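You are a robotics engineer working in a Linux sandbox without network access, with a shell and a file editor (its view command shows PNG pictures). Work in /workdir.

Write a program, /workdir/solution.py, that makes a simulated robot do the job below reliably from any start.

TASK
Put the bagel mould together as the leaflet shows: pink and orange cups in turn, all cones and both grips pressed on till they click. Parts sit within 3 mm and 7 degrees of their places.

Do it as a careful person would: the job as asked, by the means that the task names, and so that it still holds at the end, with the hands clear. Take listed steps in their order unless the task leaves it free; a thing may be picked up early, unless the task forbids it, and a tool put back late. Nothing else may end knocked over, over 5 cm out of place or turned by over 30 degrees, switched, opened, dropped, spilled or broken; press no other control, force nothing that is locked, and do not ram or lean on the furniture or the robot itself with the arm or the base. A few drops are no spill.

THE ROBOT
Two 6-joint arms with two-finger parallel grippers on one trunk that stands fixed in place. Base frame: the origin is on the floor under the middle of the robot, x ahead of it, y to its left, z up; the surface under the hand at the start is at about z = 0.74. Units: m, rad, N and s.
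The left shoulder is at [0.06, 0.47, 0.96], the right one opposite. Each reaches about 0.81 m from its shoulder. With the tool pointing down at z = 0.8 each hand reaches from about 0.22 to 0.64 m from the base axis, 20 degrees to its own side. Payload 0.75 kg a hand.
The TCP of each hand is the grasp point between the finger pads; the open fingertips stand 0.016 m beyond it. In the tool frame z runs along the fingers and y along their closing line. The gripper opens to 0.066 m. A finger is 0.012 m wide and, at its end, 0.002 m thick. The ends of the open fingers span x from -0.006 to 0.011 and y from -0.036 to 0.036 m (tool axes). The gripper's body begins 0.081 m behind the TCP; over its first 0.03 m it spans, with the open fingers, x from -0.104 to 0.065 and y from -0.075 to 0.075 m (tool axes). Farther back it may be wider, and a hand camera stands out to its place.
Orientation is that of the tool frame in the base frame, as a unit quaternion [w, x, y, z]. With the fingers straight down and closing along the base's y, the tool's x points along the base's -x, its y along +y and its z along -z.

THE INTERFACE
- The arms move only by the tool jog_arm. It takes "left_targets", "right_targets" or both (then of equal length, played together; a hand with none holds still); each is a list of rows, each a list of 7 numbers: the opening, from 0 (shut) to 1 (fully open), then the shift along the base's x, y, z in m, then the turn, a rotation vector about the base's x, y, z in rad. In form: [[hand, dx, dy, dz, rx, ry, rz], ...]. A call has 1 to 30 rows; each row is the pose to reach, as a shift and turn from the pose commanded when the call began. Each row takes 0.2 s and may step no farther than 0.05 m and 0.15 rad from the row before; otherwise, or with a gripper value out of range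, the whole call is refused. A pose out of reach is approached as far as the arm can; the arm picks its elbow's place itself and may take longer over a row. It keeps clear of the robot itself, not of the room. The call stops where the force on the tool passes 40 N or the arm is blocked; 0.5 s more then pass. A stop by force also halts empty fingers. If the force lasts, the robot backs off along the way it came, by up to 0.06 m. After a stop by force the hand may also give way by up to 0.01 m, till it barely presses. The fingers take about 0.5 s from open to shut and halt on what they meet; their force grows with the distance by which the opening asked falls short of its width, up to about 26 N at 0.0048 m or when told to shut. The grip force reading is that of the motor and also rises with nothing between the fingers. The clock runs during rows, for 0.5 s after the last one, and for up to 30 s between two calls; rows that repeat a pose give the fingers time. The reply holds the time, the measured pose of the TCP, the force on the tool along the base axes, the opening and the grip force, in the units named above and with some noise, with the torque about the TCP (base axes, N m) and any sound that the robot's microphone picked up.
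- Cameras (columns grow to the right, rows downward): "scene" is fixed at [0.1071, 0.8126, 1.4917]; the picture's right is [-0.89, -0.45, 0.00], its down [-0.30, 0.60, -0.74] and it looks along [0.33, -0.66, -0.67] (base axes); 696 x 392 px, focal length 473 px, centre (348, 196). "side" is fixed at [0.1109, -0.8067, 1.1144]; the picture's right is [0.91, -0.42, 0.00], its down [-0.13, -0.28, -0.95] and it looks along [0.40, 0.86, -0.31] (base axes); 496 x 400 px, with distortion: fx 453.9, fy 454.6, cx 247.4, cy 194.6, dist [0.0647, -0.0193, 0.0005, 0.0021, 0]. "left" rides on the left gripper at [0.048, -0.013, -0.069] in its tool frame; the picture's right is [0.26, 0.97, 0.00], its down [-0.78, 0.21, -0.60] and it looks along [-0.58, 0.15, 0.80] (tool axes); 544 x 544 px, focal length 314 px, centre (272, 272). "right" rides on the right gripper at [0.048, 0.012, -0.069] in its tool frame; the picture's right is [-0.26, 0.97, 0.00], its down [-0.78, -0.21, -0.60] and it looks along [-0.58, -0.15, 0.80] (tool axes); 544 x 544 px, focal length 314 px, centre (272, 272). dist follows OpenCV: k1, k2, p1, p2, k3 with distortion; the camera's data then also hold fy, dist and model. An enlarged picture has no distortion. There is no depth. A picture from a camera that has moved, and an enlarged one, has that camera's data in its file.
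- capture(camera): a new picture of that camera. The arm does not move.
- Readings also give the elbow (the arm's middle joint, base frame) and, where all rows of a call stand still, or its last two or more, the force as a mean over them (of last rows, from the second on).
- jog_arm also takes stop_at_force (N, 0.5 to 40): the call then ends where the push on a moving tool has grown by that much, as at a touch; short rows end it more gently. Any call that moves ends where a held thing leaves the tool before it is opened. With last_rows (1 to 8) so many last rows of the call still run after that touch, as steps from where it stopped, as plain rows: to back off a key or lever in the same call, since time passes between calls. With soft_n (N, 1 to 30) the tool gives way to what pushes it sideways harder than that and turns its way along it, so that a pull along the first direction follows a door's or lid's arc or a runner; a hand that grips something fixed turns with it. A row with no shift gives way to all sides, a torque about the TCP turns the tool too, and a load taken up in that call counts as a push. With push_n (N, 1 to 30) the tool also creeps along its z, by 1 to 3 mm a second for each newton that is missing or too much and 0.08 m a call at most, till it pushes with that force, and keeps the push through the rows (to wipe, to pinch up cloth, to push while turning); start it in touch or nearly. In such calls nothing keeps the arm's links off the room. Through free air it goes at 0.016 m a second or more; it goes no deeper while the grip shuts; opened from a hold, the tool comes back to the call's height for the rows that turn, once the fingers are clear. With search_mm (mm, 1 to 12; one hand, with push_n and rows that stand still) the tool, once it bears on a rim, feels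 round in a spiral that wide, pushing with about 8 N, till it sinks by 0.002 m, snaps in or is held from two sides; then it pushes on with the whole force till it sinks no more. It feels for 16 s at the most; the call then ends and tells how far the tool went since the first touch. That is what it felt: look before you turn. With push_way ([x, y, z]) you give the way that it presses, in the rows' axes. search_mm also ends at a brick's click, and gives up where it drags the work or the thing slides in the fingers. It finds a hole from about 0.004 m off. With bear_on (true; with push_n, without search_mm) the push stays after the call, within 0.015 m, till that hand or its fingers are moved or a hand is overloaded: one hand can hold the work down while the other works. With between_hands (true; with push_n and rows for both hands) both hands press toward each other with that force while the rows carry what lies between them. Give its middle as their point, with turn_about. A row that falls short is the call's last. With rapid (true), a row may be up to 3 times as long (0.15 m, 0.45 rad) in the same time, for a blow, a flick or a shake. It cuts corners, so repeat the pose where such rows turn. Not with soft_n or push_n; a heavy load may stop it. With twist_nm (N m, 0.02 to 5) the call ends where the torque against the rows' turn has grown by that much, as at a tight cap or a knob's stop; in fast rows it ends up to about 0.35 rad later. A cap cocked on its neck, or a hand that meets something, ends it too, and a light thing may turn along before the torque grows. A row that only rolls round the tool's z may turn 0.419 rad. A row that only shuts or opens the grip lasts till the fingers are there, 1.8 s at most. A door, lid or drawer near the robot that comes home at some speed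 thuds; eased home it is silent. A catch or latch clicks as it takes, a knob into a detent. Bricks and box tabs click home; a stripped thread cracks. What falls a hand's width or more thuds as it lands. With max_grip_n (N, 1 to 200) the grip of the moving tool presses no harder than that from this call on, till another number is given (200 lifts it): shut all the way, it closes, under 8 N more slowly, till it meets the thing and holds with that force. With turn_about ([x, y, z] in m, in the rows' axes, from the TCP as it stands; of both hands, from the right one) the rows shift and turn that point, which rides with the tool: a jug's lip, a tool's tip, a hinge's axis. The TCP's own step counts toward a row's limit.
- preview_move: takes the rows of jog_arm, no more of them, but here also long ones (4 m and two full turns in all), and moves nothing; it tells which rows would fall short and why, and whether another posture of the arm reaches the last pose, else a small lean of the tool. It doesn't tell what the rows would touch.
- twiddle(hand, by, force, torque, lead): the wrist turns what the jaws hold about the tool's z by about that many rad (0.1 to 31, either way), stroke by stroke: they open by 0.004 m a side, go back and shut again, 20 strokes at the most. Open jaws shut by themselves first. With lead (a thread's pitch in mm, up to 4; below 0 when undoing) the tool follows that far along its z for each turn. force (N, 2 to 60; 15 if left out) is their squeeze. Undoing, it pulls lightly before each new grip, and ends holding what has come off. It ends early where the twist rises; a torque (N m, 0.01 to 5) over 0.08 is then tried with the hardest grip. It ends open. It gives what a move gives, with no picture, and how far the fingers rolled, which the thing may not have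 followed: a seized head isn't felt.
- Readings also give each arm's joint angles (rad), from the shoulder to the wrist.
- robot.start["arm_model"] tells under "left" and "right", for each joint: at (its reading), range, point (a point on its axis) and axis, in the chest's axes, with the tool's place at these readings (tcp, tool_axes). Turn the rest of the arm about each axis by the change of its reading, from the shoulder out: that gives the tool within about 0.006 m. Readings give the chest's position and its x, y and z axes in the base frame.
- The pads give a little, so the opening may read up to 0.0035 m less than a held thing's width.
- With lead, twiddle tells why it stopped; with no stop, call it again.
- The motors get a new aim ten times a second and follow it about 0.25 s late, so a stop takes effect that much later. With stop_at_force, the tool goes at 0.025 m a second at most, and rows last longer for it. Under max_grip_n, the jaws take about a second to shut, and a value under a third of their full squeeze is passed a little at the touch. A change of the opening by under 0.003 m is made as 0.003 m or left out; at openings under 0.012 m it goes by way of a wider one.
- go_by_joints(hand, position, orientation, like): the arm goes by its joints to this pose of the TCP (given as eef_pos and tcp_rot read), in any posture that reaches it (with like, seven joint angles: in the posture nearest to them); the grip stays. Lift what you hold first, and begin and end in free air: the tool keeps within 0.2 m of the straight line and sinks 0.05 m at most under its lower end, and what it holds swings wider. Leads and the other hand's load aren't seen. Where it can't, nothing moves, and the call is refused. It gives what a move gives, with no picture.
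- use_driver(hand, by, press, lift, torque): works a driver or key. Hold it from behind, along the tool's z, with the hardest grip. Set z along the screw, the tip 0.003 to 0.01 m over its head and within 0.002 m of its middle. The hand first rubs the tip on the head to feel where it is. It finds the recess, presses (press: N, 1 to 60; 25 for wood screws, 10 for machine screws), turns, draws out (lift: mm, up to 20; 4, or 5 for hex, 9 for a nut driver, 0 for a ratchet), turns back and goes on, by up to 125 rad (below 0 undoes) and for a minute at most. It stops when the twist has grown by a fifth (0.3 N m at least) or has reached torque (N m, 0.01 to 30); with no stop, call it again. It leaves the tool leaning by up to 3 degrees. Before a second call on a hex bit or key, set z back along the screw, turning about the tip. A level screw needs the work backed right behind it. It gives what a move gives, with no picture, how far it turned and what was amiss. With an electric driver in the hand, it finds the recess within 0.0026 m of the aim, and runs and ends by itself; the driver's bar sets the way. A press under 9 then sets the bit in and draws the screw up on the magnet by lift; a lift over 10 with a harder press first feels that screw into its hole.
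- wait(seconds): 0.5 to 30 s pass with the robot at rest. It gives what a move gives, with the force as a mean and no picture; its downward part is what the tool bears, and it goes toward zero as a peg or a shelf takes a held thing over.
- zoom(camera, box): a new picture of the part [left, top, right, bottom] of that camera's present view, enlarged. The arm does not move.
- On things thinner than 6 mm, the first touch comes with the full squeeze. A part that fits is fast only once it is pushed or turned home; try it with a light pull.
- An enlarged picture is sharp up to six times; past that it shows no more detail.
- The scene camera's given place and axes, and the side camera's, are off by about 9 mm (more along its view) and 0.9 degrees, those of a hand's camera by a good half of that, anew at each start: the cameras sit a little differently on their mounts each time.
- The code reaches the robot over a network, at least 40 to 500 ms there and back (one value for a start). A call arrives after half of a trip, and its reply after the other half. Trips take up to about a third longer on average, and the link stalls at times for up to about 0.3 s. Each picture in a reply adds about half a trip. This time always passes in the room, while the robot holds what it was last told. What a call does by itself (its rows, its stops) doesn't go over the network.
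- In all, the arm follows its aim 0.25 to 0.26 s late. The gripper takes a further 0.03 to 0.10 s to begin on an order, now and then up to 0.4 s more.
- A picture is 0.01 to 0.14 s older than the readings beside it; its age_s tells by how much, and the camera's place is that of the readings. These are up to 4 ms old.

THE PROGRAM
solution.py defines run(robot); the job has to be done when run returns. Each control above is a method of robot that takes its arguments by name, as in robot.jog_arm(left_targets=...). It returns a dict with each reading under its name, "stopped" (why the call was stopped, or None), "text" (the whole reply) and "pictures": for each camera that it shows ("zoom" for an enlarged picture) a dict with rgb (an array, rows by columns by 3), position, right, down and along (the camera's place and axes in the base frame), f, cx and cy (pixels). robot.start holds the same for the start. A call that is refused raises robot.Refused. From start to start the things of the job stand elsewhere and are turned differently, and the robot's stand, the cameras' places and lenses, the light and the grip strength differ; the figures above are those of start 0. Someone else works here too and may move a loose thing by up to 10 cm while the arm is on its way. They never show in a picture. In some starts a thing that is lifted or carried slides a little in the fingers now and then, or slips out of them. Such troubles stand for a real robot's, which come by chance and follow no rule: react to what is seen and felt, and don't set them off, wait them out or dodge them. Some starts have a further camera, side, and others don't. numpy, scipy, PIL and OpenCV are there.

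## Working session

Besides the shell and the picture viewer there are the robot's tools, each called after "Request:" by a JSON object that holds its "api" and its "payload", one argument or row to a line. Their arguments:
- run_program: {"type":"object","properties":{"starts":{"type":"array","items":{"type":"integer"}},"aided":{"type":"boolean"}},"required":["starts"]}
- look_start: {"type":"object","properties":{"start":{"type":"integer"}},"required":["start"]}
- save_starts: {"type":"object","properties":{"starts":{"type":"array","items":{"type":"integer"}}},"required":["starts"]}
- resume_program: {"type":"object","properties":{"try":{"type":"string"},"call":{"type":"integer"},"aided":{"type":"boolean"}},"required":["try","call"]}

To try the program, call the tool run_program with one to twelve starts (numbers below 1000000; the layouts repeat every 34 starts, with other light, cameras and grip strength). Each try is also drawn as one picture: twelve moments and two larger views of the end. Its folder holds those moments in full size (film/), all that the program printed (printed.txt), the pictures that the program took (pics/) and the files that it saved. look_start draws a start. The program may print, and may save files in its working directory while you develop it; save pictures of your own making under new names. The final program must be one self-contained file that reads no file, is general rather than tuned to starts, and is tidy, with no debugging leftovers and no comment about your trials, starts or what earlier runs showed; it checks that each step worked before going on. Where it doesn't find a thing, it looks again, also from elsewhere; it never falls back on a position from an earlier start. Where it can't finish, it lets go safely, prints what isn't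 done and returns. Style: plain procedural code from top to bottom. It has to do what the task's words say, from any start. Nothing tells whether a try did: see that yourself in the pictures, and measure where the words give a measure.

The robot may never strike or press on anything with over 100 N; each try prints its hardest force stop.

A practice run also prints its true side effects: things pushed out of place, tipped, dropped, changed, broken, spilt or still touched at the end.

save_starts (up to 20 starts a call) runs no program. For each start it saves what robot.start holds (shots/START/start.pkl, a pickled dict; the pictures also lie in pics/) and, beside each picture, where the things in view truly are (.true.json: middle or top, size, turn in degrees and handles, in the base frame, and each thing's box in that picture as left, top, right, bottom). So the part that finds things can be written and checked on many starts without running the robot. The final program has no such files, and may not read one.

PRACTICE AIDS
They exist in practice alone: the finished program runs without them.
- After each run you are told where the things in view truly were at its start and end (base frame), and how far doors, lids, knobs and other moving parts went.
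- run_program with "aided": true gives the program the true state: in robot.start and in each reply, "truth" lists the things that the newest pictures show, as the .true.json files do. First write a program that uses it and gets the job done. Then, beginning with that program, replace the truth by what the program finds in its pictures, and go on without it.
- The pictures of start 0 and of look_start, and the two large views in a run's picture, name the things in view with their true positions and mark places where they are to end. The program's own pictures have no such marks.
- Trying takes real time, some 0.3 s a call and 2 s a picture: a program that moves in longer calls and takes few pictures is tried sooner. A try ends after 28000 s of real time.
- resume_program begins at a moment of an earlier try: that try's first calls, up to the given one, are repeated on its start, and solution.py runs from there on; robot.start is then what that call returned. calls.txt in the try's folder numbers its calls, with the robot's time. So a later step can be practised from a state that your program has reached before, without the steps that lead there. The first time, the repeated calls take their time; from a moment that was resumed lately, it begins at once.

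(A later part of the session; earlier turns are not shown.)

```bash
cd /workdir/dev; cat p2_see.py
```

```text
# ---------------------------------------------------------------- shapes

def lathe(*rings):
    """Points on circles round the z axis, each given by its radius and level."""
    angles = np.linspace(0, 2 * np.pi, 40, endpoint=False)
    return np.vstack([np.c_[r * np.cos(angles), r * np.sin(angles), np.full(40, z)] for r, z in rings])


def slab(half_x, half_y, corner, *levels):
    """A rounded rectangle at these levels."""
    return np.vstack([ring + np.sign(ring) * [half_x - corner, half_y - corner, 0.0]
                      for ring in (lathe((corner, z))[1::2] for z in levels)])


# The frame's origin is the middle of the plate's top; a part's is the middle of its underside.
PLATE = 0.016
HOLES = [np.array([0.0836 * i, 0.0418 * j, 0.0]) for i in (-1, 0, 1) for j in (-1, 1)]
HOLE_RADIUS = 0.0295
RIBS = [np.array([0.1476 * i, 0.0, 0.0]) for i in (-1, 1)]
FLANGE, CUP_HEIGHT, CUP_FLOOR, CONE_HEIGHT, GRIP_HEIGHT = 0.0138, 0.0285, 0.003, 0.035, 0.0142
SOLIDS = {
    "cup": [lathe((0.0321, FLANGE), (0.0324, FLANGE + 0.0013), (0.0321, FLANGE + 0.0026)),
            lathe((0.029, FLANGE), (0.029, CUP_HEIGHT - 0.0008), (0.0284, CUP_HEIGHT)),
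            lathe((0.02, 0.0), (0.026, 0.0034), (0.0288, 0.0084), (0.0288, FLANGE))],
    "cone": [lathe((0.0102, 0.0), (0.0107, 0.0006), (0.0079, 0.007)), lathe((0.0082, 0.005), (0.0067, 0.02)),
             lathe((0.0069, 0.018), (0.0067, 0.032), (0.0054, 0.034), (0.002, CONE_HEIGHT))],
    "grip": [np.vstack([slab(0.030, 0.010, 0.0028, 0.0, 0.012), slab(0.0274, 0.0074, 0.0028, GRIP_HEIGHT)])],
    "frame": [slab(0.1336, 0.0918, 0.004, 0.0, -PLATE), slab(0.1596, 0.038, 0.004, 0.0, -0.004)]
             + [slab(0.002, 0.022, 0.001, 0.0, 0.01) + rib for rib in RIBS],
}
CUP_TOP = SOLIDS["cup"][:2]
SHAPE = {"pink": "cup", "orange": "cup", "cone": "cone", "grip": "grip", "frame": "frame"}
KINDS = ("pink", "orange", "cone", "grip")
MIDDLE = {"cup": 0.016, "cone": 0.0155, "grip": 0.007}
LYING = about_y(np.radians(96.5))


def solids(thing):
    return SOLIDS[SHAPE[thing["kind"]]]


def middle(part):
    return part["pose"][0] + MIDDLE[SHAPE[part["kind"]]] * part["pose"][1][:, 2]


def resting(shape, spot, axes, level=TABLE):
    """The pose in which a part with these axes rests on a level, its middle over the spot."""
    lowest = min((piece @ axes[2]).min() for piece in SOLIDS[shape])
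    return np.r_[spot[:2] - MIDDLE[shape] * axes[:2, 2], level - lowest], axes


def frame_lines(pose):
    """The plate's edges as a camera sees them: short lines that have the plate on their left."""
    def facing(lines):
        sight, out = -pose[0] @ pose[1] - lines.mean(1), np.cross(lines[:, 1] - lines[:, 0], UP)
        return (sight * out).sum(1) / length(out) / length(sight)

    circle = lathe((HOLE_RADIUS, 0.0))[::-1]
    holes = np.vstack([np.stack([circle, np.roll(circle, -1, axis=0)], 1) + hole for hole in HOLES])
    holes[facing(holes) > 0, :, 2] = -0.003
    lines = [holes]
    for a, b, count, skirt in (((-0.125, -0.0918), (0.125, -0.0918), 50, True),
                               ((0.1336, -0.085), (0.1336, -0.045), 12, True),
                               ((0.137, -0.0395), (0.154, -0.0354), 12, False),
                               ((0.1597, -0.029), (0.1597, 0.029), 30, False),
                               ((0.154, 0.0354), (0.137, 0.0395), 12, False),
                               ((0.1336, 0.045), (0.1336, 0.085), 12, True)):
        row = np.linspace((*a, 0.0), (*b, 0.0), count + 1)
        both = np.vstack([np.stack([row[:-1], row[1:]], 1) * sign for sign in (1, -1)])
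        lines.append(both[facing(both) < 0.04] if skirt else both)
    return np.vstack(lines)


def finger_lines(gap):
    """The edges that outline both fingertips in the hand's camera."""
    lines = []
    for a, b, count in (((0.0096, 0.0125, -0.024), (0.005, 0.001, 0.0), 12), ((0.005, 0.0, 0.0), (-0.005, 0.0, 0.0), 8),
                        ((-0.005, 0.0, 0.0), (-0.0172, 0.0033, -0.036), 12)):
        row = np.linspace(a, b, count + 3)[1:-1] + TIP + [0.0, gap / 2, 0.0]
        lines += [np.stack([row[:-1], row[1:]], 1), np.stack([row[1:], row[:-1]], 1) * [1, -1, 1]]
    return np.vstack(lines)


def finger_solids(gap):
    corners = np.array([(x, y, z) for z, xs, ys in ((0.0, (-0.005, 0.005), (0.0, 0.002)),
                                                    (-0.06, (-0.026, 0.017), (0.005, 0.031)),
                                                    (-0.085, (-0.034, 0.02), (0.007, 0.031))) for x in xs for y in ys])
    return [(corners + TIP + [0.0, gap / 2, 0.0]) * [1, s, 1] for s in (1, -1)]


# ---------------------------------------------------------------- pictures

# The least tint that tells a cup, and a grip.
RED, TEAL = 0.067, 0.17


def take_view(hand):
    return as_view(hand, link["robot"].capture(camera=hand)["pictures"][hand])


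def as_view(hand, picture):
    """A picture with the joint readings at its moment, as the camera's given pose tells them."""
    arm = arms[hand]
    given = Rotation.from_matrix(np.array([picture[key] for key in ("right", "down", "along")]).T)
    axes = given.as_matrix() @ MOUNT_AXES[hand].T
    weight = np.repeat([4.0, 1.0], 3)
    miss = pose_miss(forward(hand, arm["q"]), (np.array(picture["position"]) - axes @ MOUNT_PLACE[hand], axes)) * weight
    rows = jacobian(hand, arm["q"]) * weight[:, None]
    q = arm["q"] + np.linalg.solve(rows.T @ rows + 0.3 * np.eye(6), rows.T @ miss)
    link["views"] = link.get("views", 0) + 1
    return {"hand": hand, "q": q, "gap": arm["gap"], "rgb": np.array(picture["rgb"]), "f": picture["f"],
            "centre": np.array([picture["cx"], picture["cy"]]) - 0.5, "number": link["views"], "features": {}}


def camera_pose(view):
    arm = arms[view["hand"]]
    place, axes = tool_pose(view["hand"], view["q"])
    return place + axes @ arm["camera"][0], axes @ arm["camera"][1]


def seen_from(camera, pose):
    """A pose in the axes of another."""
    return (pose[0] - camera[0]) @ camera[1], camera[1].T @ pose[1]


def carried(carrier, pose):
    """The reverse of seen_from."""
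    return carrier[0] + carrier[1] @ pose[0], carrier[1] @ pose[1]


def pixels(view, pose, points):
    """Where points of a thing show whose pose is given in the camera's axes."""
    local = points @ pose[1].T + pose[0]
    return view["centre"] + view["f"] * local[..., :2] / np.maximum(local[..., 2:], 0.004)


def base_pixels(view, points):
    return pixels(view, seen_from(camera_pose(view), (np.zeros(3), np.eye(3))), points)


def on_level(view, spots, height):
    """The points at this height that show at these pixels."""
    place, axes = camera_pose(view)
    rays = np.c_[(np.reshape(spots, (-1, 2)) - view["centre"]) / view["f"], np.ones(np.size(spots) // 2)] @ axes.T
    return place + rays * (height - place[2]) / np.minimum(rays[:, 2:], -0.02)


def paint(mask, view, pose, pieces, margin):
    for piece in pieces:
        if (piece @ pose[1][2] + pose[0][2]).max() > 0.004:
            hull = cv2.convexHull(np.round(pixels(view, pose, piece)).astype(np.int32))
            cv2.fillConvexPoly(mask, hull, 1)
            cv2.polylines(mask, [hull], True, 1, 2 * margin)
    return mask


def finger_mask(view, margin=4):
    pose = seen_from(arms[view["hand"]]["camera"], (np.zeros(3), np.eye(3)))
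    return paint(np.zeros(view["rgb"].shape[:2], np.uint8), view, pose, finger_solids(view["gap"]), margin)


def things_mask(view, things, margin=4):
    """The fingers and these things, as they should show."""
    mask, camera = finger_mask(view), camera_pose(view)
    for thing in things:
        paint(mask, view, seen_from(camera, thing["pose"]), solids(thing), margin)
    return mask


def feature(view, name):
    if name not in view["features"]:
        view["features"][name] = highlight(view["rgb"], name)
    return view["features"][name]


def highlight(rgb, name):
    """A picture in which the named thing or tint is brighter than what lies around it."""
    rgb = cv2.GaussianBlur(rgb.astype(np.float32), (0, 0), 0.8)
    r, g, b = cv2.split(rgb)
    total = r + g + b + 30
    if name == "frame":
        return np.log(r + b + 20) * 1.5
    if name == "cone":
        return np.log(np.maximum(np.minimum(g, b) - 0.7 * abs(r - g), 0) + 40) * 2
    if name in ("cup", "grip"):
        return (r - g if name == "cup" else (g + b) / 2 - r) / 40
    if name in ("red", "teal"):
        return (r - g if name == "red" else (g + b) / 2 - r) / total
    dark = np.median(rgb[total < np.percentile(total, 8)], axis=0) + 0.1
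    tint = length(rgb - (total[..., None] - 30) * dark / dark.sum()) / (total + 30)
    return -np.minimum(tint / 0.03 + np.maximum(total - 360, 0) / 150, 1.3)


def sample(image, spots, outside=0.0):
    rows = spots.reshape(len(spots), -1, 2).astype(np.float32)
    values = cv2.remap(image, rows, None, cv2.INTER_LINEAR, borderValue=outside)
    return values.reshape(spots.shape[:-1] + image.shape[2:])


# ---------------------------------------------------------------- fitting outlines

def silhouette(view, pose, pieces, most=120):
    """The outline of a union of convex pieces, as short lines."""
    spots = [pixels(view, pose, piece).astype(np.float32) for piece in pieces]
    hulls = [cv2.convexHull(spot, clockwise=True, returnPoints=False).ravel() for spot in spots]
    lines = []
    for i, (piece, spot, hull) in enumerate(zip(pieces, spots, hulls)):
        loop = np.r_[hull, hull[0]]
        along = np.r_[0.0, np.cumsum(length(np.diff(spot[loop], axis=0)))]
        marks = np.linspace(0.0, along[-1], int(np.clip(along[-1] / 4, 24, most)))
        row = np.array([np.interp(marks, along, column) for column in piece[loop].T]).T
        others = [spots[j][hulls[j]] for j in range(len(pieces)) if j != i]
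        outer = [all(cv2.pointPolygonTest(other, (float(u), float(v)), True) < 0.2 for other in others)
                 for u, v in pixels(view, pose, (row[1:] + row[:-1]) / 2)]
        lines.append(np.stack([row[:-1], row[1:]], 1)[outer])
    return np.vstack(lines)


def line_normals(view, pose, lines):
    ends = pixels(view, pose, lines)
    along = ends[:, 1] - ends[:, 0]
    return ends.mean(1), along[:, ::-1] * [-1, 1] / (length(along)[:, None] + 1e-9)


def match_edges(view, image, hidden, pose, lines, span):
    """For each line in sight, the steepest fall of the image across it."""
    spots, normals = line_normals(view, pose, lines)
    sight = sample(hidden.astype(np.float32), spots, 1.0) == 0
    sight &= (spots > 3).all(1) & (spots < np.array(hidden.shape[::-1]) - 4).all(1)
    if not sight.any():
        return {"points": np.zeros((0, 3)), "edges": np.zeros((0, 2)), "normals": np.zeros((0, 2)), "sight": sight}
    spots, normals = spots[sight], normals[sight]
    offsets = np.arange(-span - 2, span + 2.1, 0.5)
    across = np.clip(spots[:, None] + normals[:, None] * offsets[:, None], 0, np.array(hidden.shape[::-1]) - 1)
    fall = -ndimage.gaussian_filter1d(sample(image, across), 1.3, axis=1, order=1)
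    best, each = fall[:, 4:-4].argmax(1) + 4, np.arange(len(spots))
    a, b, c = fall[each, best - 1], fall[each, best], fall[each, best + 1]
    shift = offsets[best] + 0.5 * np.clip((a - c) / np.minimum(2 * (a - 2 * b + c), -1e-9), -1, 1)
    edges = spots + normals * shift[:, None]
    clear = (b > 0.02) & (sample(hidden.astype(np.float32), edges, 1.0) == 0)
    return {"points": lines[sight].mean(1)[clear], "edges": edges[clear], "normals": normals[clear], "sight": sight}


def edge_misses(view, pose, match):
    return ((pixels(view, pose, match["points"]) - match["edges"]) * match["normals"]).sum(1)


def fit_outline(view, layers, pose_of, spread, spans, start=None):
    """Fits a pose to edges. Each layer is an image, what is hidden in it, and the lines that should show at a pose."""
    guess = np.zeros(6)
    x = np.array(guess if start is None else start, float)
    for span in spans:
        pose = pose_of(x)
        matches = [match_edges(view, image, hidden, pose, lines_at(pose), span) for image, hidden, lines_at in layers]
        match = {key: np.concatenate([each[key] for each in matches]) for key in matches[0]}
        if len(match["points"]) < 8:
            return {"x": x, "share": 0.0, "sight": 0.0, "count": 0}
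        noise = max(1.5, span / 3)
        x = solve(lambda y: edge_misses(view, pose_of(y), match) / noise, x, guess, spread, max(0.5, span / 5) / noise)
    count = np.exp(-(edge_misses(view, pose_of(x), match) / 1.2) ** 2).sum()
    return {"x": x, "share": count / match["sight"].sum(), "sight": match["sight"].mean(), "count": count}


def nudged(pose, x):
    return pose[0] + x[:3], turn(x[3:]) @ pose[1]


# ---------------------------------------------------------------- the table from above

CELL = 0.002
GRID = np.stack(np.meshgrid(np.arange(0.1, 1.1, CELL), np.arange(-0.9, 0.9, CELL), [0.0]), -1)[:, :, 0]
ROBOT_STAND = np.where(GRID[..., 0] < 0.215, 0.84, TABLE).astype(np.float32)


def cell_of(points):
    return (points[..., :2] - GRID[0, 0, :2]) / CELL


def from_above(view, image, height, margin=4):
    """The image on the level grid; zero where it shows nothing."""
    open_view = np.where(finger_mask(view, margin), 0, image).astype(np.float32)
    return sample(open_view, base_pixels(view, GRID + height * UP))


def greenness(rgb):
    return rgb @ np.array([-1.0, 2.0, -1.0]) / (rgb.sum(-1) + 30)


def table_colour(view):
    """The usual colour of the table in this picture."""
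    spots = np.mgrid[4:view["rgb"].shape[0]:8, 4:view["rgb"].shape[1]:8].reshape(2, -1)
    places = on_level(view, spots[::-1].T, TABLE)
    colours = cv2.blur(view["rgb"], (5, 5))[tuple(spots)].astype(float)
    usable = (finger_mask(view, 20)[tuple(spots)] == 0) & (colours[:, 1] < 1.5 * colours[:, 0])
    usable &= (abs(places[:, 0] - 0.5) < 0.3) & (abs(places[:, 1]) < 0.65)
    green = np.where(usable, greenness(colours), 0.0)
    return np.median(colours[green >= 0.5 * np.percentile(green, 98.5)], axis=0)


def over_table(view, name):
    """By how much each pixel exceeds the table in a feature."""
    return feature(view, name) - highlight(table_colour(view)[None, None], name)[0, 0]


def coloured(view):
    """Where cups and grips show, with a margin."""
    tinted = (feature(view, "red") > RED) | (feature(view, "teal") > TEAL)
    return cv2.dilate(tinted.astype(np.uint8), np.ones((7, 7)))


def frame_stencil(yaw):
    grid = np.stack(np.meshgrid(*[np.arange(-48, 49) * 2 * CELL] * 2, [0.0]), -1)[:, :, 0] @ about_z(yaw)
    x, y = abs(grid[..., 0]), abs(grid[..., 1])
    plate = ((x < 0.134) & (y < 0.092)) | ((x < 0.16) & (y < 0.036))
    holes = np.any([length(grid - hole) < HOLE_RADIUS for hole in HOLES], axis=0)
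    return (np.where(plate & ~holes, 1.0, np.where(holes, -1.2, -0.6)) * ((x < 0.17) & (y < 0.115))).astype(np.float32)


def spot_frame(view, sight):
    """The frame's pose in the camera's axes, sought all over a picture; None if it does not show."""
    bright = np.where(feature(view, "red") > 0.055, -1.0, np.clip((over_table(view, "frame") - 0.4) * 5, -1, 1))
    plan = from_above(view, bright, TABLE + PLATE, 20)[::2, ::2].copy()
    finds = [(cv2.minMaxLoc(cv2.matchTemplate(plan, frame_stencil(yaw), cv2.TM_CCORR)), yaw)
             for yaw in np.radians(np.arange(0, 180, 4))]
    for _ in range(2):
        (_, _, _, (column, row)), yaw = max(finds, key=lambda find: find[0][1])
        place = GRID[2 * (row + 48), 2 * (column + 48)] + (TABLE + PLATE) * UP
        sighted = sight_frame(view, (place, about_z(yaw)), sight)
        if sighted is not None:
            return sighted
        finds = [find for find in finds if abs(np.sin(find[1] - yaw)) > 0.5]
    return None


def sight_frame(view, pose, sight):
    """The frame's pose in the camera's axes, by its outline alone; None if it does not fit."""
    rough = seen_from(camera_pose(view), pose)
    lines = frame_lines(rough)
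    layer = feature(view, "frame"), finger_mask(view, 8) | coloured(view), lambda _: lines
    fit = fit_outline(view, [layer], lambda x: nudged(rough, x), [0.03] * 3 + [0.1] * 3, (20, 14, 9, 6, 4, 3, 2))
    return nudged(rough, fit["x"]) if fit["share"] > 0.72 and fit["sight"] > sight else None


def level_pose(pose):
    """A frame pose laid flat on the table."""
    return np.r_[pose[0][:2], TABLE + PLATE], about_z(bearing(pose[1][:, 0]))


# ---------------------------------------------------------------- calibration

def calibrate_camera(views):
    """Finds how the camera sits on the hand from where the fingertips show."""
    hand = views[0]["hand"]
    nominal, tool = (MOUNT_PLACE[hand], MOUNT_AXES[hand]), (np.zeros(3), np.eye(3))
    images, lines = [feature(view, "fingers") for view in views], finger_lines(views[0]["gap"])
    normals = line_normals(views[0], seen_from(nominal, tool), lines)[1]
    shifts = np.stack(np.meshgrid(*[np.arange(-0.015, 0.0151, 0.0015)] * 3), -1).reshape(-1, 3)
    spots = pixels(views[0], seen_from(nominal, tool), lines.mean(1) - shifts[:, None])
    image = np.mean(images, axis=0)
    contrast = (sample(image, spots - 4 * normals) - sample(image, spots + 4 * normals)).mean(1)
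    layer = image, np.zeros(image.shape), lambda _: lines
    fit = fit_outline(views[0], [layer], lambda x: seen_from(nudged(nominal, x), tool), [0.01] * 3 + [0.012] * 3,
                      (8, 5, 3, 2), np.r_[shifts[contrast.argmax()], 0, 0, 0])
    arms[hand]["mount"] = arms[hand]["camera"] = nudged(nominal, fit["x"])
    return fit["share"]


def calibrate_arms(sightings):
    """Fits each arm's joint offsets, and the frame's pose, to (view, frame in camera) pairs. Returns their misses."""
    place, axes = world["frame"]["pose"]

    def misses(x):
        world["frame"]["pose"] = nudged((place, axes), np.r_[x[:2], 0, 0, 0, x[2]])
        for arm, y in zip(arms.values(), x[3:].reshape(2, 15)):
            arm["offsets"], arm["base"], arm["camera"] = y[:6], y[6:9], nudged(arm["mount"], y[9:])
        rows = []
        for view, sighted in sightings:
            camera = camera_pose(view)
            expected = seen_from(camera, world["frame"]["pose"])
            if expected[1][:, 0] @ sighted[1][:, 0] < 0:
                expected = expected[0], expected[1] @ about_z(np.pi)
            rows.append(pose_miss(expected, sighted) / np.repeat([0.0004 + 0.001 * sighted[0][2], 0.005], 3))
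        return np.concatenate(rows)

    joints, base, camera_mount = [0.02, 0.012, 0.012, 0.06, 0.06, 0.06], [0.003] * 3, [0.0004] * 3 + [0.006] * 3
    spread = np.r_[0.1, 0.1, 0.3, np.tile(joints + base + camera_mount, 2)]
    guess = np.r_[0, 0, 0, np.tile(np.r_[np.zeros(8), 0.003, np.zeros(6)], 2)]
    x = solve(misses, solve(misses, guess, guess, spread, 1000.0), guess, spread, 2.5)
    return abs(misses(x)).reshape(-1, 6).max(1)
```

```bash
cd /workdir/dev; cat p4_plan.py
```

```text
# ---------------------------------------------------------------- keeping clear

# Points on the hand, in its tool frame: the slide, the camera and its bracket, the wrist; and one finger.
BODY = np.array([(x, y, -0.075) for x in (-0.022, 0.022) for y in np.linspace(-0.075, 0.075, 11)]
                + [(x, y, z) for y in (-0.026, -0.009, 0.009, 0.026)
                   for x, z in ((0.038, -0.07), (0.055, -0.071), (0.066, -0.083), (0.066, -0.11), (-0.04, -0.08),
                                (-0.06, -0.082), (-0.08, -0.086), (-0.107, -0.096), (-0.107, -0.135))]
                + list(lathe((0.05, -0.15), (0.05, -0.22))[::5]))
FINGER = np.vstack([np.linspace(tip, root, 8) for tip, root in (
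    ((0.005, 0, 0), (0.02, 0.005, -0.065)), ((0.005, 0.002, 0), (0.02, 0.028, -0.065)),
    ((-0.005, 0, 0), (-0.032, 0.005, -0.065)), ((-0.005, 0.002, 0), (-0.032, 0.028, -0.065)))]) + TIP
TRAVEL_HEIGHT = TABLE + 0.052
PARKED = np.array([0.0, -0.2, 1.95, 0.0, 1.35, 0.0])


def finger_points(gap):
    finger = FINGER + [0.0, gap / 2, 0.0]
    return np.vstack([finger, finger * [1, -1, 1]])


def disc(radius):
    return cv2.getStructuringElement(cv2.MORPH_ELLIPSE, (2 * int(round(radius / CELL)) + 1,) * 2)


def all_but(*skip):
    things = [world["frame"]] + world["parts"] + placed_parts()
    return [thing for thing in things if thing["pose"] is not None and not any(thing is other for other in skip)]


def tops_of(things, margin):
    """The height of these things on the level grid, each wider by the margin."""
    tops = np.full(GRID.shape[:2], TABLE, np.float32)
    pieces = [piece @ thing["pose"][1].T + thing["pose"][0] for thing in things for piece in solids(thing)]
    for piece in sorted(pieces, key=lambda piece: piece[:, 2].max()):
        cv2.fillConvexPoly(tops, cv2.convexHull(np.round(cell_of(piece)).astype(np.int32)), float(piece[:, 2].max()))
    return cv2.dilate(tops, disc(margin))


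def heights(things, margin):
    return np.maximum(tops_of(things, margin), world["room"])


def height_maps(things):
    """The heights with the margin that must be kept, and with the one that is better kept."""
    return heights(things, 0.004), heights(things, 0.014)


def height_under(tops, points):
    cells = np.clip(np.round(cell_of(points)).astype(int), 0, [tops.shape[1] - 1, tops.shape[0] - 1])
    return tops[cells[..., 1], cells[..., 0]]


def clearance(tops, pose, points):
    placed = points @ pose[1].T + pose[0]
    return (placed[:, 2] - height_under(tops, placed)).min()


def folds_in(q):
    """Whether the bracket on the hand would come near the forearm."""
    bracket = about_y(q[4]) @ about_z(q[5]) @ np.array([[-0.107, -0.107], [-0.024, 0.024], [0.062, 0.062]])
    return bool(((bracket[2] < 0.03) & (length(bracket[:2].T) < 0.05)).any())


def strain(q):
    """How near a posture is to the ends of the joints' ranges."""
    spare = np.minimum(q - JOINT_LOW, JOINT_HIGH - q) / [0.1, 0.25, 0.35, 1.2, 0.4, 0.3]
    return (np.maximum(1 - spare, 0) ** 2).sum()


def posture(hand, pose, gap, tops, room=-0.002, slack=0.0):
    """The readings for a tool pose, or None if it is out of reach or touches something."""
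    q = joints_for(hand, *pose, slack)
    if q is None or folds_in(q + arms[hand]["offsets"]):
        return None
    return q if min(clearance(tops, pose, finger_points(gap)), clearance(tops, pose, BODY) - 0.008) > room else None


def moving_points(hand):
    arm = arms[hand]
    points = [finger_points(max(arm["gap"], arm["opening"])), BODY]
    if arm["held"] is not None:
        points += [piece[::4] @ arm["hold"][1].T + arm["hold"][0] for piece in solids(arm["held"])]
    return np.vstack(points)


def raised(hand, q, points):
    """The posture straight above this one in which the hand and its load clear all parts."""
    place, axes = tool_pose(hand, q)
    lift = TRAVEL_HEIGHT - (points @ axes[2] + place[2]).min()
    high = joints_for(hand, place + lift * UP, axes, slack=0.2) if lift > 0.002 else q
    return q - [0, lift / 0.5, 0, 0, 0, 0] if high is None else high


def cross(hand, goal):
    """Up, across and down to a posture."""
    points, tops = moving_points(hand), np.maximum(heights(all_but(), 0.01), TRAVEL_HEIGHT - 0.018)
    start, end = raised(hand, arms[hand]["q"], points), raised(hand, goal, points)

    def headroom(path):
        return min(-1.0 if folds_in(q) else clearance(tops, tool_pose(hand, q), points)
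                   for a, b in zip(path, path[1:]) for q in np.linspace(a, b, int(abs(b - a).max() / 0.05) + 3)[1:-1])

    paths = [[start, end]]
    for lift in (0.05, 0.12, 0.25, 0.45):
        over, tucked = lift * np.array([0, -1, 0, 0, 0, 0]), lift * np.array([0, -2, 1, 0, -0.3, 0])
        paths += [[start, (start + end) / 2 + over, end],
                  [start, 0.85 * start + 0.15 * end + over, 0.15 * start + 0.85 * end + over, end],
                  [start, start + tucked, end + tucked, end]]
    path = next((path for path in paths if headroom(path) > 0.008), None) or max(paths, key=headroom)
    path = [arms[hand]["q"]] + path + [goal]
    return drive(hand, [b for a, b in zip(path, path[1:]) if abs(b - a).max() > 1e-6] or [goal])


def park(hand):
    return abs(arms[hand]["q"] - PARKED).max() < 0.1 or cross(hand, PARKED)


def travel(hand, goal):
    """Goes to a posture, with the other arm out of the way."""
    return park(OTHER[hand]) and cross(hand, goal)


# ---------------------------------------------------------------- looking

ROUND = np.radians(np.arange(0, 360, 15))

# Where a camera surveys the table from: ahead, to its arm's own side, with the hand's heading and lean.
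OUTLOOKS = ((0.46, 0.40, -1.57, 0.6), (0.46, 0.47, 1.57, 0.6), (0.47, 0.15, 1.57, 0.6), (0.42, 0.12, -0.1, 0.8))


def viewing_postures(hand, point, distances, backs=(0.0,)):
    """Postures whose camera has the point just beyond the fingertips, at one of these distances."""
    tops, postures = np.maximum(heights(all_but(), 0.02), TABLE + 0.05), []
    toward = about_z(bearing(point - shoulder(hand)))[:, 0]
    ray = np.array([-np.sin(0.28), -0.1 * SIDE[hand], np.cos(0.28)])
    for axes in (tool_axes(heading, lean) for heading in ROUND[::2] for lean in (-0.3, -0.05, 0.2, 0.45, 0.7)):
        places = [point - back * toward - axes @ (MOUNT_PLACE[hand] + distance * ray)
                  for back in backs for distance in distances]
        choices = [posture(hand, (place, axes), FULL_GAP, tops, 0.015) for place in places]
        postures += [q for q in choices if q is not None][:1]
    return postures


def overviews(hand):
    """Pictures down on this arm's half of the table, from the outside in, and from other places each time."""
    arm, s = arms[hand], SIDE[hand]
    shift = np.array([(0.0, 0.0, 0.0), (0.04, 0.03, -0.04), (-0.03, -0.02, -0.03)][arm["surveys"] % 3])
    arm["opening"], arm["surveys"] = FULL_GAP, arm["surveys"] + 1
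    for x, y, heading, lean in OUTLOOKS:
        axes = tool_axes(s * heading, lean)
        q = joints_for(hand, (shift + [x, y, 1.15]) * [1, -s, 1] - axes @ MOUNT_PLACE[hand], axes, slack=0.1)
        if q is not None and travel(hand, q):
            yield take_view(hand)


def frame_views(hand, count):
    """Pictures of the frame with the wrist turned in ways that differ as much as can be."""
    postures, chosen = viewing_postures(hand, world["frame"]["pose"][0], (0.22, 0.27), (0.0, 0.05)), []

    def novelty(q):
        return min([length((q - other) * [1, 1, 1, 1, 1.5, 0.4]) for other in chosen], default=9.0) - 0.3 * strain(q)

    for _ in range(min(count, len(postures))):
        chosen.append(max(postures, key=novelty))
    chosen.sort(key=lambda q: -(q[3] + q[5]) * np.sign(arms[hand]["q"][5]))
    return [take_view(hand) for q in chosen if travel(hand, q)]


def looks_at(point):
    """Pictures of a place from above with each free hand, and then of the whole table."""
    hands = [hand for hand in SIDE if arms[hand]["held"] is None]
    hands.sort(key=lambda hand: length(point - shoulder(hand)))
    for hand in hands:
        postures = viewing_postures(hand, point, (0.27, 0.22), (0.0, 0.05, 0.1))
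        costs = [strain(q) + 0.1 * abs(q[5]) + 5 * length((tool_pose(hand, q)[0] - point)[:2]) for q in postures]
        arms[hand]["opening"] = FULL_GAP
        if postures and travel(hand, postures[np.argmin(costs)]):
            yield take_view(hand)
    for hand in hands:
        yield from overviews(hand)


# ---------------------------------------------------------------- planning grasps

LEANS = (0.25, 0.0, 0.45, 0.62, -0.3, -0.55)
SKEWS = (0.0, 0.22, -0.22, 0.44, -0.44)
HOVER = 0.045
NO_WAY = {"cost": np.inf}


def cheapest(ways):
    return min(ways, key=lambda way: way["cost"], default=NO_WAY)


def possible(way):
    return way["cost"] < np.inf


def first_way(plan, parts):
    """The plan for the first of these parts that has one, or None."""
    return next(filter(possible, map(plan, parts)), None)


def upright(part):
    return part["pose"][1][2, 2] > 0.9


def styles(part):
    """The ways to hold a part: where along its axis, across what width, with which headings, lean and skew.

    With a skew the fingers come down at an angle to the part and swing it round as they shut.
    """
    shape, axes = SHAPE[part["kind"]], part["pose"][1]
    if shape == "grip":
        yaw = bearing(axes[:, 0]) + np.array([0.0, np.pi])
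        kinds = [(0.009, 0.02, yaw, LEANS[:-1], SKEWS, 0.0), (0.009, 0.02, yaw, (-0.55, 0.72, -0.8), SKEWS, 1.0),
                 (0.009, 0.06, yaw + np.pi / 2, LEANS + (0.72, -0.8), (0.0,), 6.0)]
    elif shape == "cup":
        kinds = [(0.0238, 0.058, ROUND, LEANS + (0.72,), (0.0,), 0.0)]
    elif upright(part):
        kinds = [(0.027, 0.0135, ROUND, LEANS, (0.0,), 0.0)]
    else:
        yaw = bearing(axes[:, 2])
        kinds = [(0.025, 0.0135, [yaw + np.pi], (0.5, 0.6, 0.7, 0.25, -0.3, -0.6, -0.72, -0.78, -0.85), SKEWS, 0.0),
                 (0.025, 0.0135, [yaw], (-0.7, -0.78, -0.85, -0.3, 0.25, 0.5, 0.72), SKEWS, 0.0),
                 (0.0175, 0.035, [yaw + np.pi / 2, yaw - np.pi / 2],
                  (0.25, 0.55, 0.73, -0.5, -0.6, -0.68, -0.78, -0.85), SKEWS[:3], 2.0),
                 (0.0175, 0.0135, [yaw, yaw + np.pi],
                  (0.55, 0.73, -0.5, -0.6, -0.68, -0.78), (0.66, -0.66, 0.9, -0.9, 1.1, -1.1), 0.0)]
    return [{"along": along, "width": width, "gap": min(width + 0.022 + 0.025 * abs(skew), FULL_GAP),
             "headings": headings, "lean": lean, "skew": skew, "name": (width, lean, skew),
             "cost": cost + (lean - 0.2) ** 2 + 8 * abs(skew)}
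            for along, width, headings, leans, skews, cost in kinds for lean in leans for skew in skews]


def grasp_pose(part, style, heading):
    """The tool pose whose fingertips reach a little below the point that they pinch."""
    lean, axes = style["lean"], tool_axes(heading, style["lean"])
    beyond = (0.006 - 0.005 * abs(np.sin(lean))) / np.cos(lean)
    return part["pose"][0] + style["along"] * part["pose"][1][:, 2] + beyond * axes[:, 2] - axes @ TIP, axes


def ease(hand, pose, gap, maps, slack=0.0):
    """What it costs to come down to a tool pose."""
    q = posture(hand, pose, gap, maps[0], -0.002 - slack / 25, slack)
    high = None if q is None else joints_for(hand, pose[0] + HOVER * UP, pose[1], slack=0.1 + slack)
    if high is None or abs(high - q).max() > 0.5:
        return np.inf
    return strain(q) + 0.04 * abs(q - arms[hand]["q"]).max() + (posture(hand, pose, gap, maps[1]) is None)


def best_grasp(hand, part, style, maps, slack=0.0):
    """The easiest heading for a style; what has failed on this part before costs more."""
    poses = [grasp_pose(part, style, heading + style["skew"]) for heading in style["headings"]]
    costs = [ease(hand, pose, style["gap"], maps, slack) for pose in poses]
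    best = int(np.argmin(costs))
    heading, failures = style["headings"][best], part.get("failures", []).count((hand, style["name"]))
    return {"cost": costs[best] + style["cost"] + 0.7 * failures, "hand": hand, "part": part, "style": style,
            "heading": heading, "pose": poses[best], "hold": seen_from(grasp_pose(part, style, heading), part["pose"])}


def grasps(part, maps):
    hands = [hand for hand in SIDE if length(middle(part)[:2] - shoulder(hand)[:2]) < 0.78]
    ways = [best_grasp(hand, part, style, maps) for hand in hands for style in styles(part)]
    return sorted(filter(possible, ways), key=lambda way: way["cost"])


def holding(hold, pose):
    """The tool pose that gives the held thing this pose."""
    axes = pose[1] @ hold[1].T
    return pose[0] - axes @ hold[0], axes


def release_gap(grasp):
    return min(grasp["style"]["width"] + 0.012, FULL_GAP)


def best_setting(grasp, poses, maps, slack=0.0):
    """The easiest of these poses to set a held thing in."""
    hand, hold, gap = grasp["hand"], grasp["hold"], release_gap(grasp)
    return cheapest({"cost": ease(hand, holding(hold, pose), gap, maps, slack), "pose": pose} for pose in poses)


def seat_poses(seat):
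    place, axes = seat_pose(seat)
    return [(place, axes @ about_z(spin)) for spin in ((0.0, np.pi) if seat["kind"] == "grip" else ROUND)]


def seat_maps(seat, *skip):
    return height_maps(all_but(*skip, seat["cup"]["part"] if seat["kind"] == "cone" else None))


def standing_axes(hold):
    """How a part held like this is best stood on the table; None if it would fall over."""
    fingers = hold[1][2]
    lean = np.arccos(np.clip(-fingers[2], -1, 1))
    tilt = max(lean - (0.68 if hold[1][0, 2] > 0 else 0.82), 0.0)
    axis = np.cross(UP, fingers)
    return turn(tilt * axis / (length(axis) + 1e-9)) if tilt < 0.36 else None


def table_poses(grasp, spot, stand):
    shape = SHAPE[grasp["part"]["kind"]]
    axes = standing_axes(grasp["hold"]) if stand else grasp["part"]["pose"][1]
    return [] if axes is None else [resting(shape, spot, about_z(spin) @ axes) for spin in ROUND]


def elbow_room(part):
    """For each place on the table, the gap that would be left around the part there."""
    bare = (cv2.erode(world["table"], disc(0.02)) > 0) & (heights(all_but(part), 0.002) < TABLE + 0.001)
    distance = cv2.distanceTransform((bare & (world["reserved"] == 0)).astype(np.uint8), cv2.DIST_L2, 5) * CELL
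    return distance - (0.016 if part["kind"] == "cone" else 0.033)


def free_spots(part, hands, toward):
    """Bare places on the table, the handiest for these arms first."""
    spots, room, chosen = GRID[::10, ::10], elbow_room(part)[::10, ::10], []
    cost = sum(((length(spots[..., :2] - shoulder(hand)[:2]) - 0.5) / 0.12) ** 2 for hand in hands)
    cost = cost + 25 * np.maximum(0.045 - room, 0) + 2 * length(spots[..., :2] - toward[:2])
    for spot in spots[room > 0.013][np.argsort(cost[room > 0.013])]:
        if len(chosen) < 12 and all(length(spot - other) > 0.035 for other in chosen):
            chosen.append(spot)
    return chosen


# ---------------------------------------------------------------- planning the next step

def plan_mount(part, seat, maps, known):
    """The best way to take a part straight to its seat; known keeps the seat's maps and the costs found there."""
    ways = []
    for grasp in grasps(part, maps) if upright(part) else []:
        key = grasp["hand"], grasp["style"]["name"]
        if key not in known:
            known[key] = best_setting(grasp, seat_poses(seat), known["maps"])["cost"]
        ways += [] if grasp["style"]["skew"] else [dict(grasp, cost=grasp["cost"] + known[key], spot=None)]
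    return cheapest(ways)


def plan_move(part, stand, takers, toward, worth):
    """The best way to move a part on the table; worth(part, maps) is what remains to do from there."""
    maps, ways, round_base = height_maps(all_but(part)), [], stand and part["kind"] != "grip"
    options = [grasp for grasp in grasps(part, maps) if not stand or standing_axes(grasp["hold"]) is not None]
    for hand in {grasp["hand"]: None for grasp in options}:
        for spot in free_spots(part, [hand] + takers, toward):
            for grasp in [grasp for grasp in options if grasp["hand"] == hand][:3]:
                poses = table_poses(grasp, spot, stand)
                tilt = np.arccos(min(poses[0][1][2, 2], 1.0)) if stand else 0.0
                for choice in [poses] if round_base else [[pose] for pose in poses[::2]]:
                    setting = best_setting(grasp, choice, maps)
                    cost = grasp["cost"] + setting["cost"] + 4 * tilt
                    ways.append(dict(grasp, cost=cost, spot=spot, stand=stand, goal=setting["pose"]))
    best, known = NO_WAY, {}
    for way in sorted(filter(possible, ways), key=lambda way: way["cost"])[:60]:
        if way["cost"] >= best["cost"]:
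            break
        axes = np.eye(3) if round_base else way["goal"][1]
        key = tuple(np.round(np.r_[way["spot"], axes.ravel()], 2))
        if key not in known:
            known[key] = worth(dict(part, pose=resting(SHAPE[part["kind"]], way["spot"], axes)), maps)
        best = cheapest([best, dict(way, cost=way["cost"] + known[key])])
    return best


def cost_to_stand(part, maps):
    return cheapest(grasp for grasp in grasps(part, maps) if standing_axes(grasp["hold"]) is not None)["cost"]


def plan_aside(part):
    """The best way to bring a part to a free and handy place, upright if that can be done at once."""
    way = plan_move(part, True, [], middle(part), cost_to_stand)
    if way["cost"] < 6.0 or upright(part):
        return way
    return cheapest([way, plan_move(part, False, [], middle(part), cost_to_stand)])


def plan_step(seat, parts):
    """The next thing to do toward filling a seat: mount a part, stand it where it can be mounted, or turn it first."""
    known, place = {"maps": seat_maps(seat)}, seat_pose(seat)[0]
    parts = sorted(parts, key=lambda part: length(middle(part) - place) - upright(part) + 0.1 * len(part["failures"]))
    direct = cheapest(plan_mount(part, seat, height_maps(all_but(part)), known) for part in parts)
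    if direct["cost"] < 2.5:
        return direct

    def cost_to_mount(moved, maps):
        return plan_mount(moved, seat, maps, known)["cost"]

    taker, ways = min(SIDE, key=lambda hand: length(place - shoulder(hand))), [dict(direct, cost=direct["cost"] - 1.5)]
    for part in parts:
        ways.append(plan_move(part, True, [taker], place, cost_to_mount))
        if cheapest(ways)["cost"] < 3.5:
            break
    if cheapest(ways)["cost"] > 4.5:
        turnings = [plan_move(part, False, [], place, cost_to_stand) for part in parts if not upright(part)]
        ways += [dict(way, cost=way["cost"] + 3.0) for way in turnings]
    return cheapest(ways)


def plan_unblocking(part):
    """The best way to move aside a loose part that keeps the hand from this one."""
    grasp = cheapest(grasps(part, height_maps(all_but(*world["parts"]))))
    if not possible(grasp):
        return NO_WAY
    blockers = [other for other in world["parts"] if other is not part
                and posture(grasp["hand"], grasp["pose"], grasp["style"]["gap"], tops_of([other], 0.008)) is None]
    points = np.vstack([BODY, finger_points(FULL_GAP)]) @ grasp["pose"][1].T + grasp["pose"][0]
    cells = np.round(cell_of(points[points[:, 2] < TRAVEL_HEIGHT])).astype(np.int32)
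    cv2.fillConvexPoly(world["reserved"], cv2.convexHull(cells), 1)
    return cheapest(plan_aside(other) for other in blockers)


# ---------------------------------------------------------------- planning a place for the frame

def mould_at(pose):
    """The finished mould, were the frame to lie like this."""
    parts = [{"kind": seat["kind"], "pose": carried(pose, (seat["place"], seat["axes"]))} for seat in world["seats"]]
    return [{"kind": "frame", "pose": pose}] + parts


def within_reach(pose, limit):
    """Whether every empty seat could be filled at no more than this cost with the frame in this pose."""
    parts = [part for part, seat in zip(mould_at(pose)[1:], world["seats"])
             if seat["part"] is None and SHAPE[seat["kind"]] != "cup"]
    spans = [min(length((part["pose"][0] - shoulder(hand))[:2]) for hand in SIDE) for part in parts]
    costs = (cheapest(grasps(parts[i], [world["room"]] * 2))["cost"] for i in np.argsort(spans)[::-1])
    return max(spans, default=0.0) < 0.71 and all(cost < limit for cost in costs)


def hindrance(pose, part):
    """How much harder the mould as it is now, in this pose, would make it to take a part."""
    frame, *parts = mould_at(pose)
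    maps = height_maps([frame] + [other for other, seat in zip(parts, world["seats"]) if seat["part"] is not None])
    free = cheapest(grasps(part, [world["room"]] * 2))
    return cheapest(grasps(part, maps))["cost"] - free["cost"] if possible(free) else 0.0


def handles():
    """Where the frame can be pinched: on the web between two empty holes, or on a bare rib."""
    empty = [seat["place"] * [1, 1, 0] for seat in world["seats"] if seat["part"] is None and seat["kind"] != "cone"]
    holes = [place for place in empty if abs(place[1]) > 0.01]
    webs = [((a + b) / 2 - 0.0015 * UP, bearing(b - a), 0.025, 0.0)
            for i, a in enumerate(holes) for b in holes[:i] if length(b - a) < 0.09]
    ribs = [(rib + 0.008 * UP, 0.0, 0.004, 2.0) for rib in empty if abs(rib[1]) < 0.01]
    for place, across, width, cost in webs + ribs:
        handle = {"kind": "frame", "pose": carried(world["frame"]["pose"], (place, about_z(across)))}
        headings = bearing(handle["pose"][1][:, 1]) + np.array([0.0, np.pi])
        for lean in (0.25, 0.0, 0.45, -0.3, -0.55):
            yield handle, {"along": 0.0, "width": width, "gap": width + 0.022, "headings": headings, "lean": lean,
                           "skew": 0.0, "name": None, "cost": cost + 5 * length(place)}


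def frame_path(goal):
    start = world["frame"]["pose"]
    return [nudged(start, share * pose_miss(start, goal)) for share in np.linspace(0, 1, 6)]


def plan_drag(hemmed):
    """The least shift of the frame that frees these parts and has all seats well within reach, and how to hold it."""
    start, maps = world["frame"]["pose"], [world["room"]] * 2
    free = (cv2.erode(world["table"], disc(0.01)) > 0) & (world["room"] < TABLE + 0.02)
    rim = np.vstack(SOLIDS["frame"][:2])[::5]
    spots = np.array([middle(part) for part in world["parts"]] + [np.zeros(3)])

    def cost(goal):
        local = abs((spots - goal[0]) @ goal[1])
        in_way = ((local[:, 0] < 0.18) & (local[:, 1] < 0.125)).sum()
        return length(pose_miss(start, goal) * [20, 20, 0, 0, 0, 3]) + 0.3 * in_way

    goals = [nudged(start, np.array([x, y, 0, 0, 0, yaw])) for x in np.arange(-0.12, 0.061, 0.015)
             for y in np.arange(-0.12, 0.121, 0.03) for yaw in np.radians([0, -13, 13, -26, 26, -45, 45])]
    holds = [best_grasp(hand, handle, style, maps) for handle, style in handles() for hand in SIDE]
    holds = [dict(grasp, hold=seen_from(grasp["pose"], start)) for grasp in holds if possible(grasp)]
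    for goal in sorted(goals, key=cost):
        on_table = height_under(free, rim @ goal[1].T + goal[0]).all()
        if on_table and within_reach(goal, 0.6) and all(hindrance(goal, part) < 2 for part in hemmed):
            way = cheapest(dict(grasp, cost=grasp["cost"] + best_setting(grasp, [goal], maps)["cost"], goal=goal)
                           for grasp in holds)
            if possible(way):
                return way
    return NO_WAY
```

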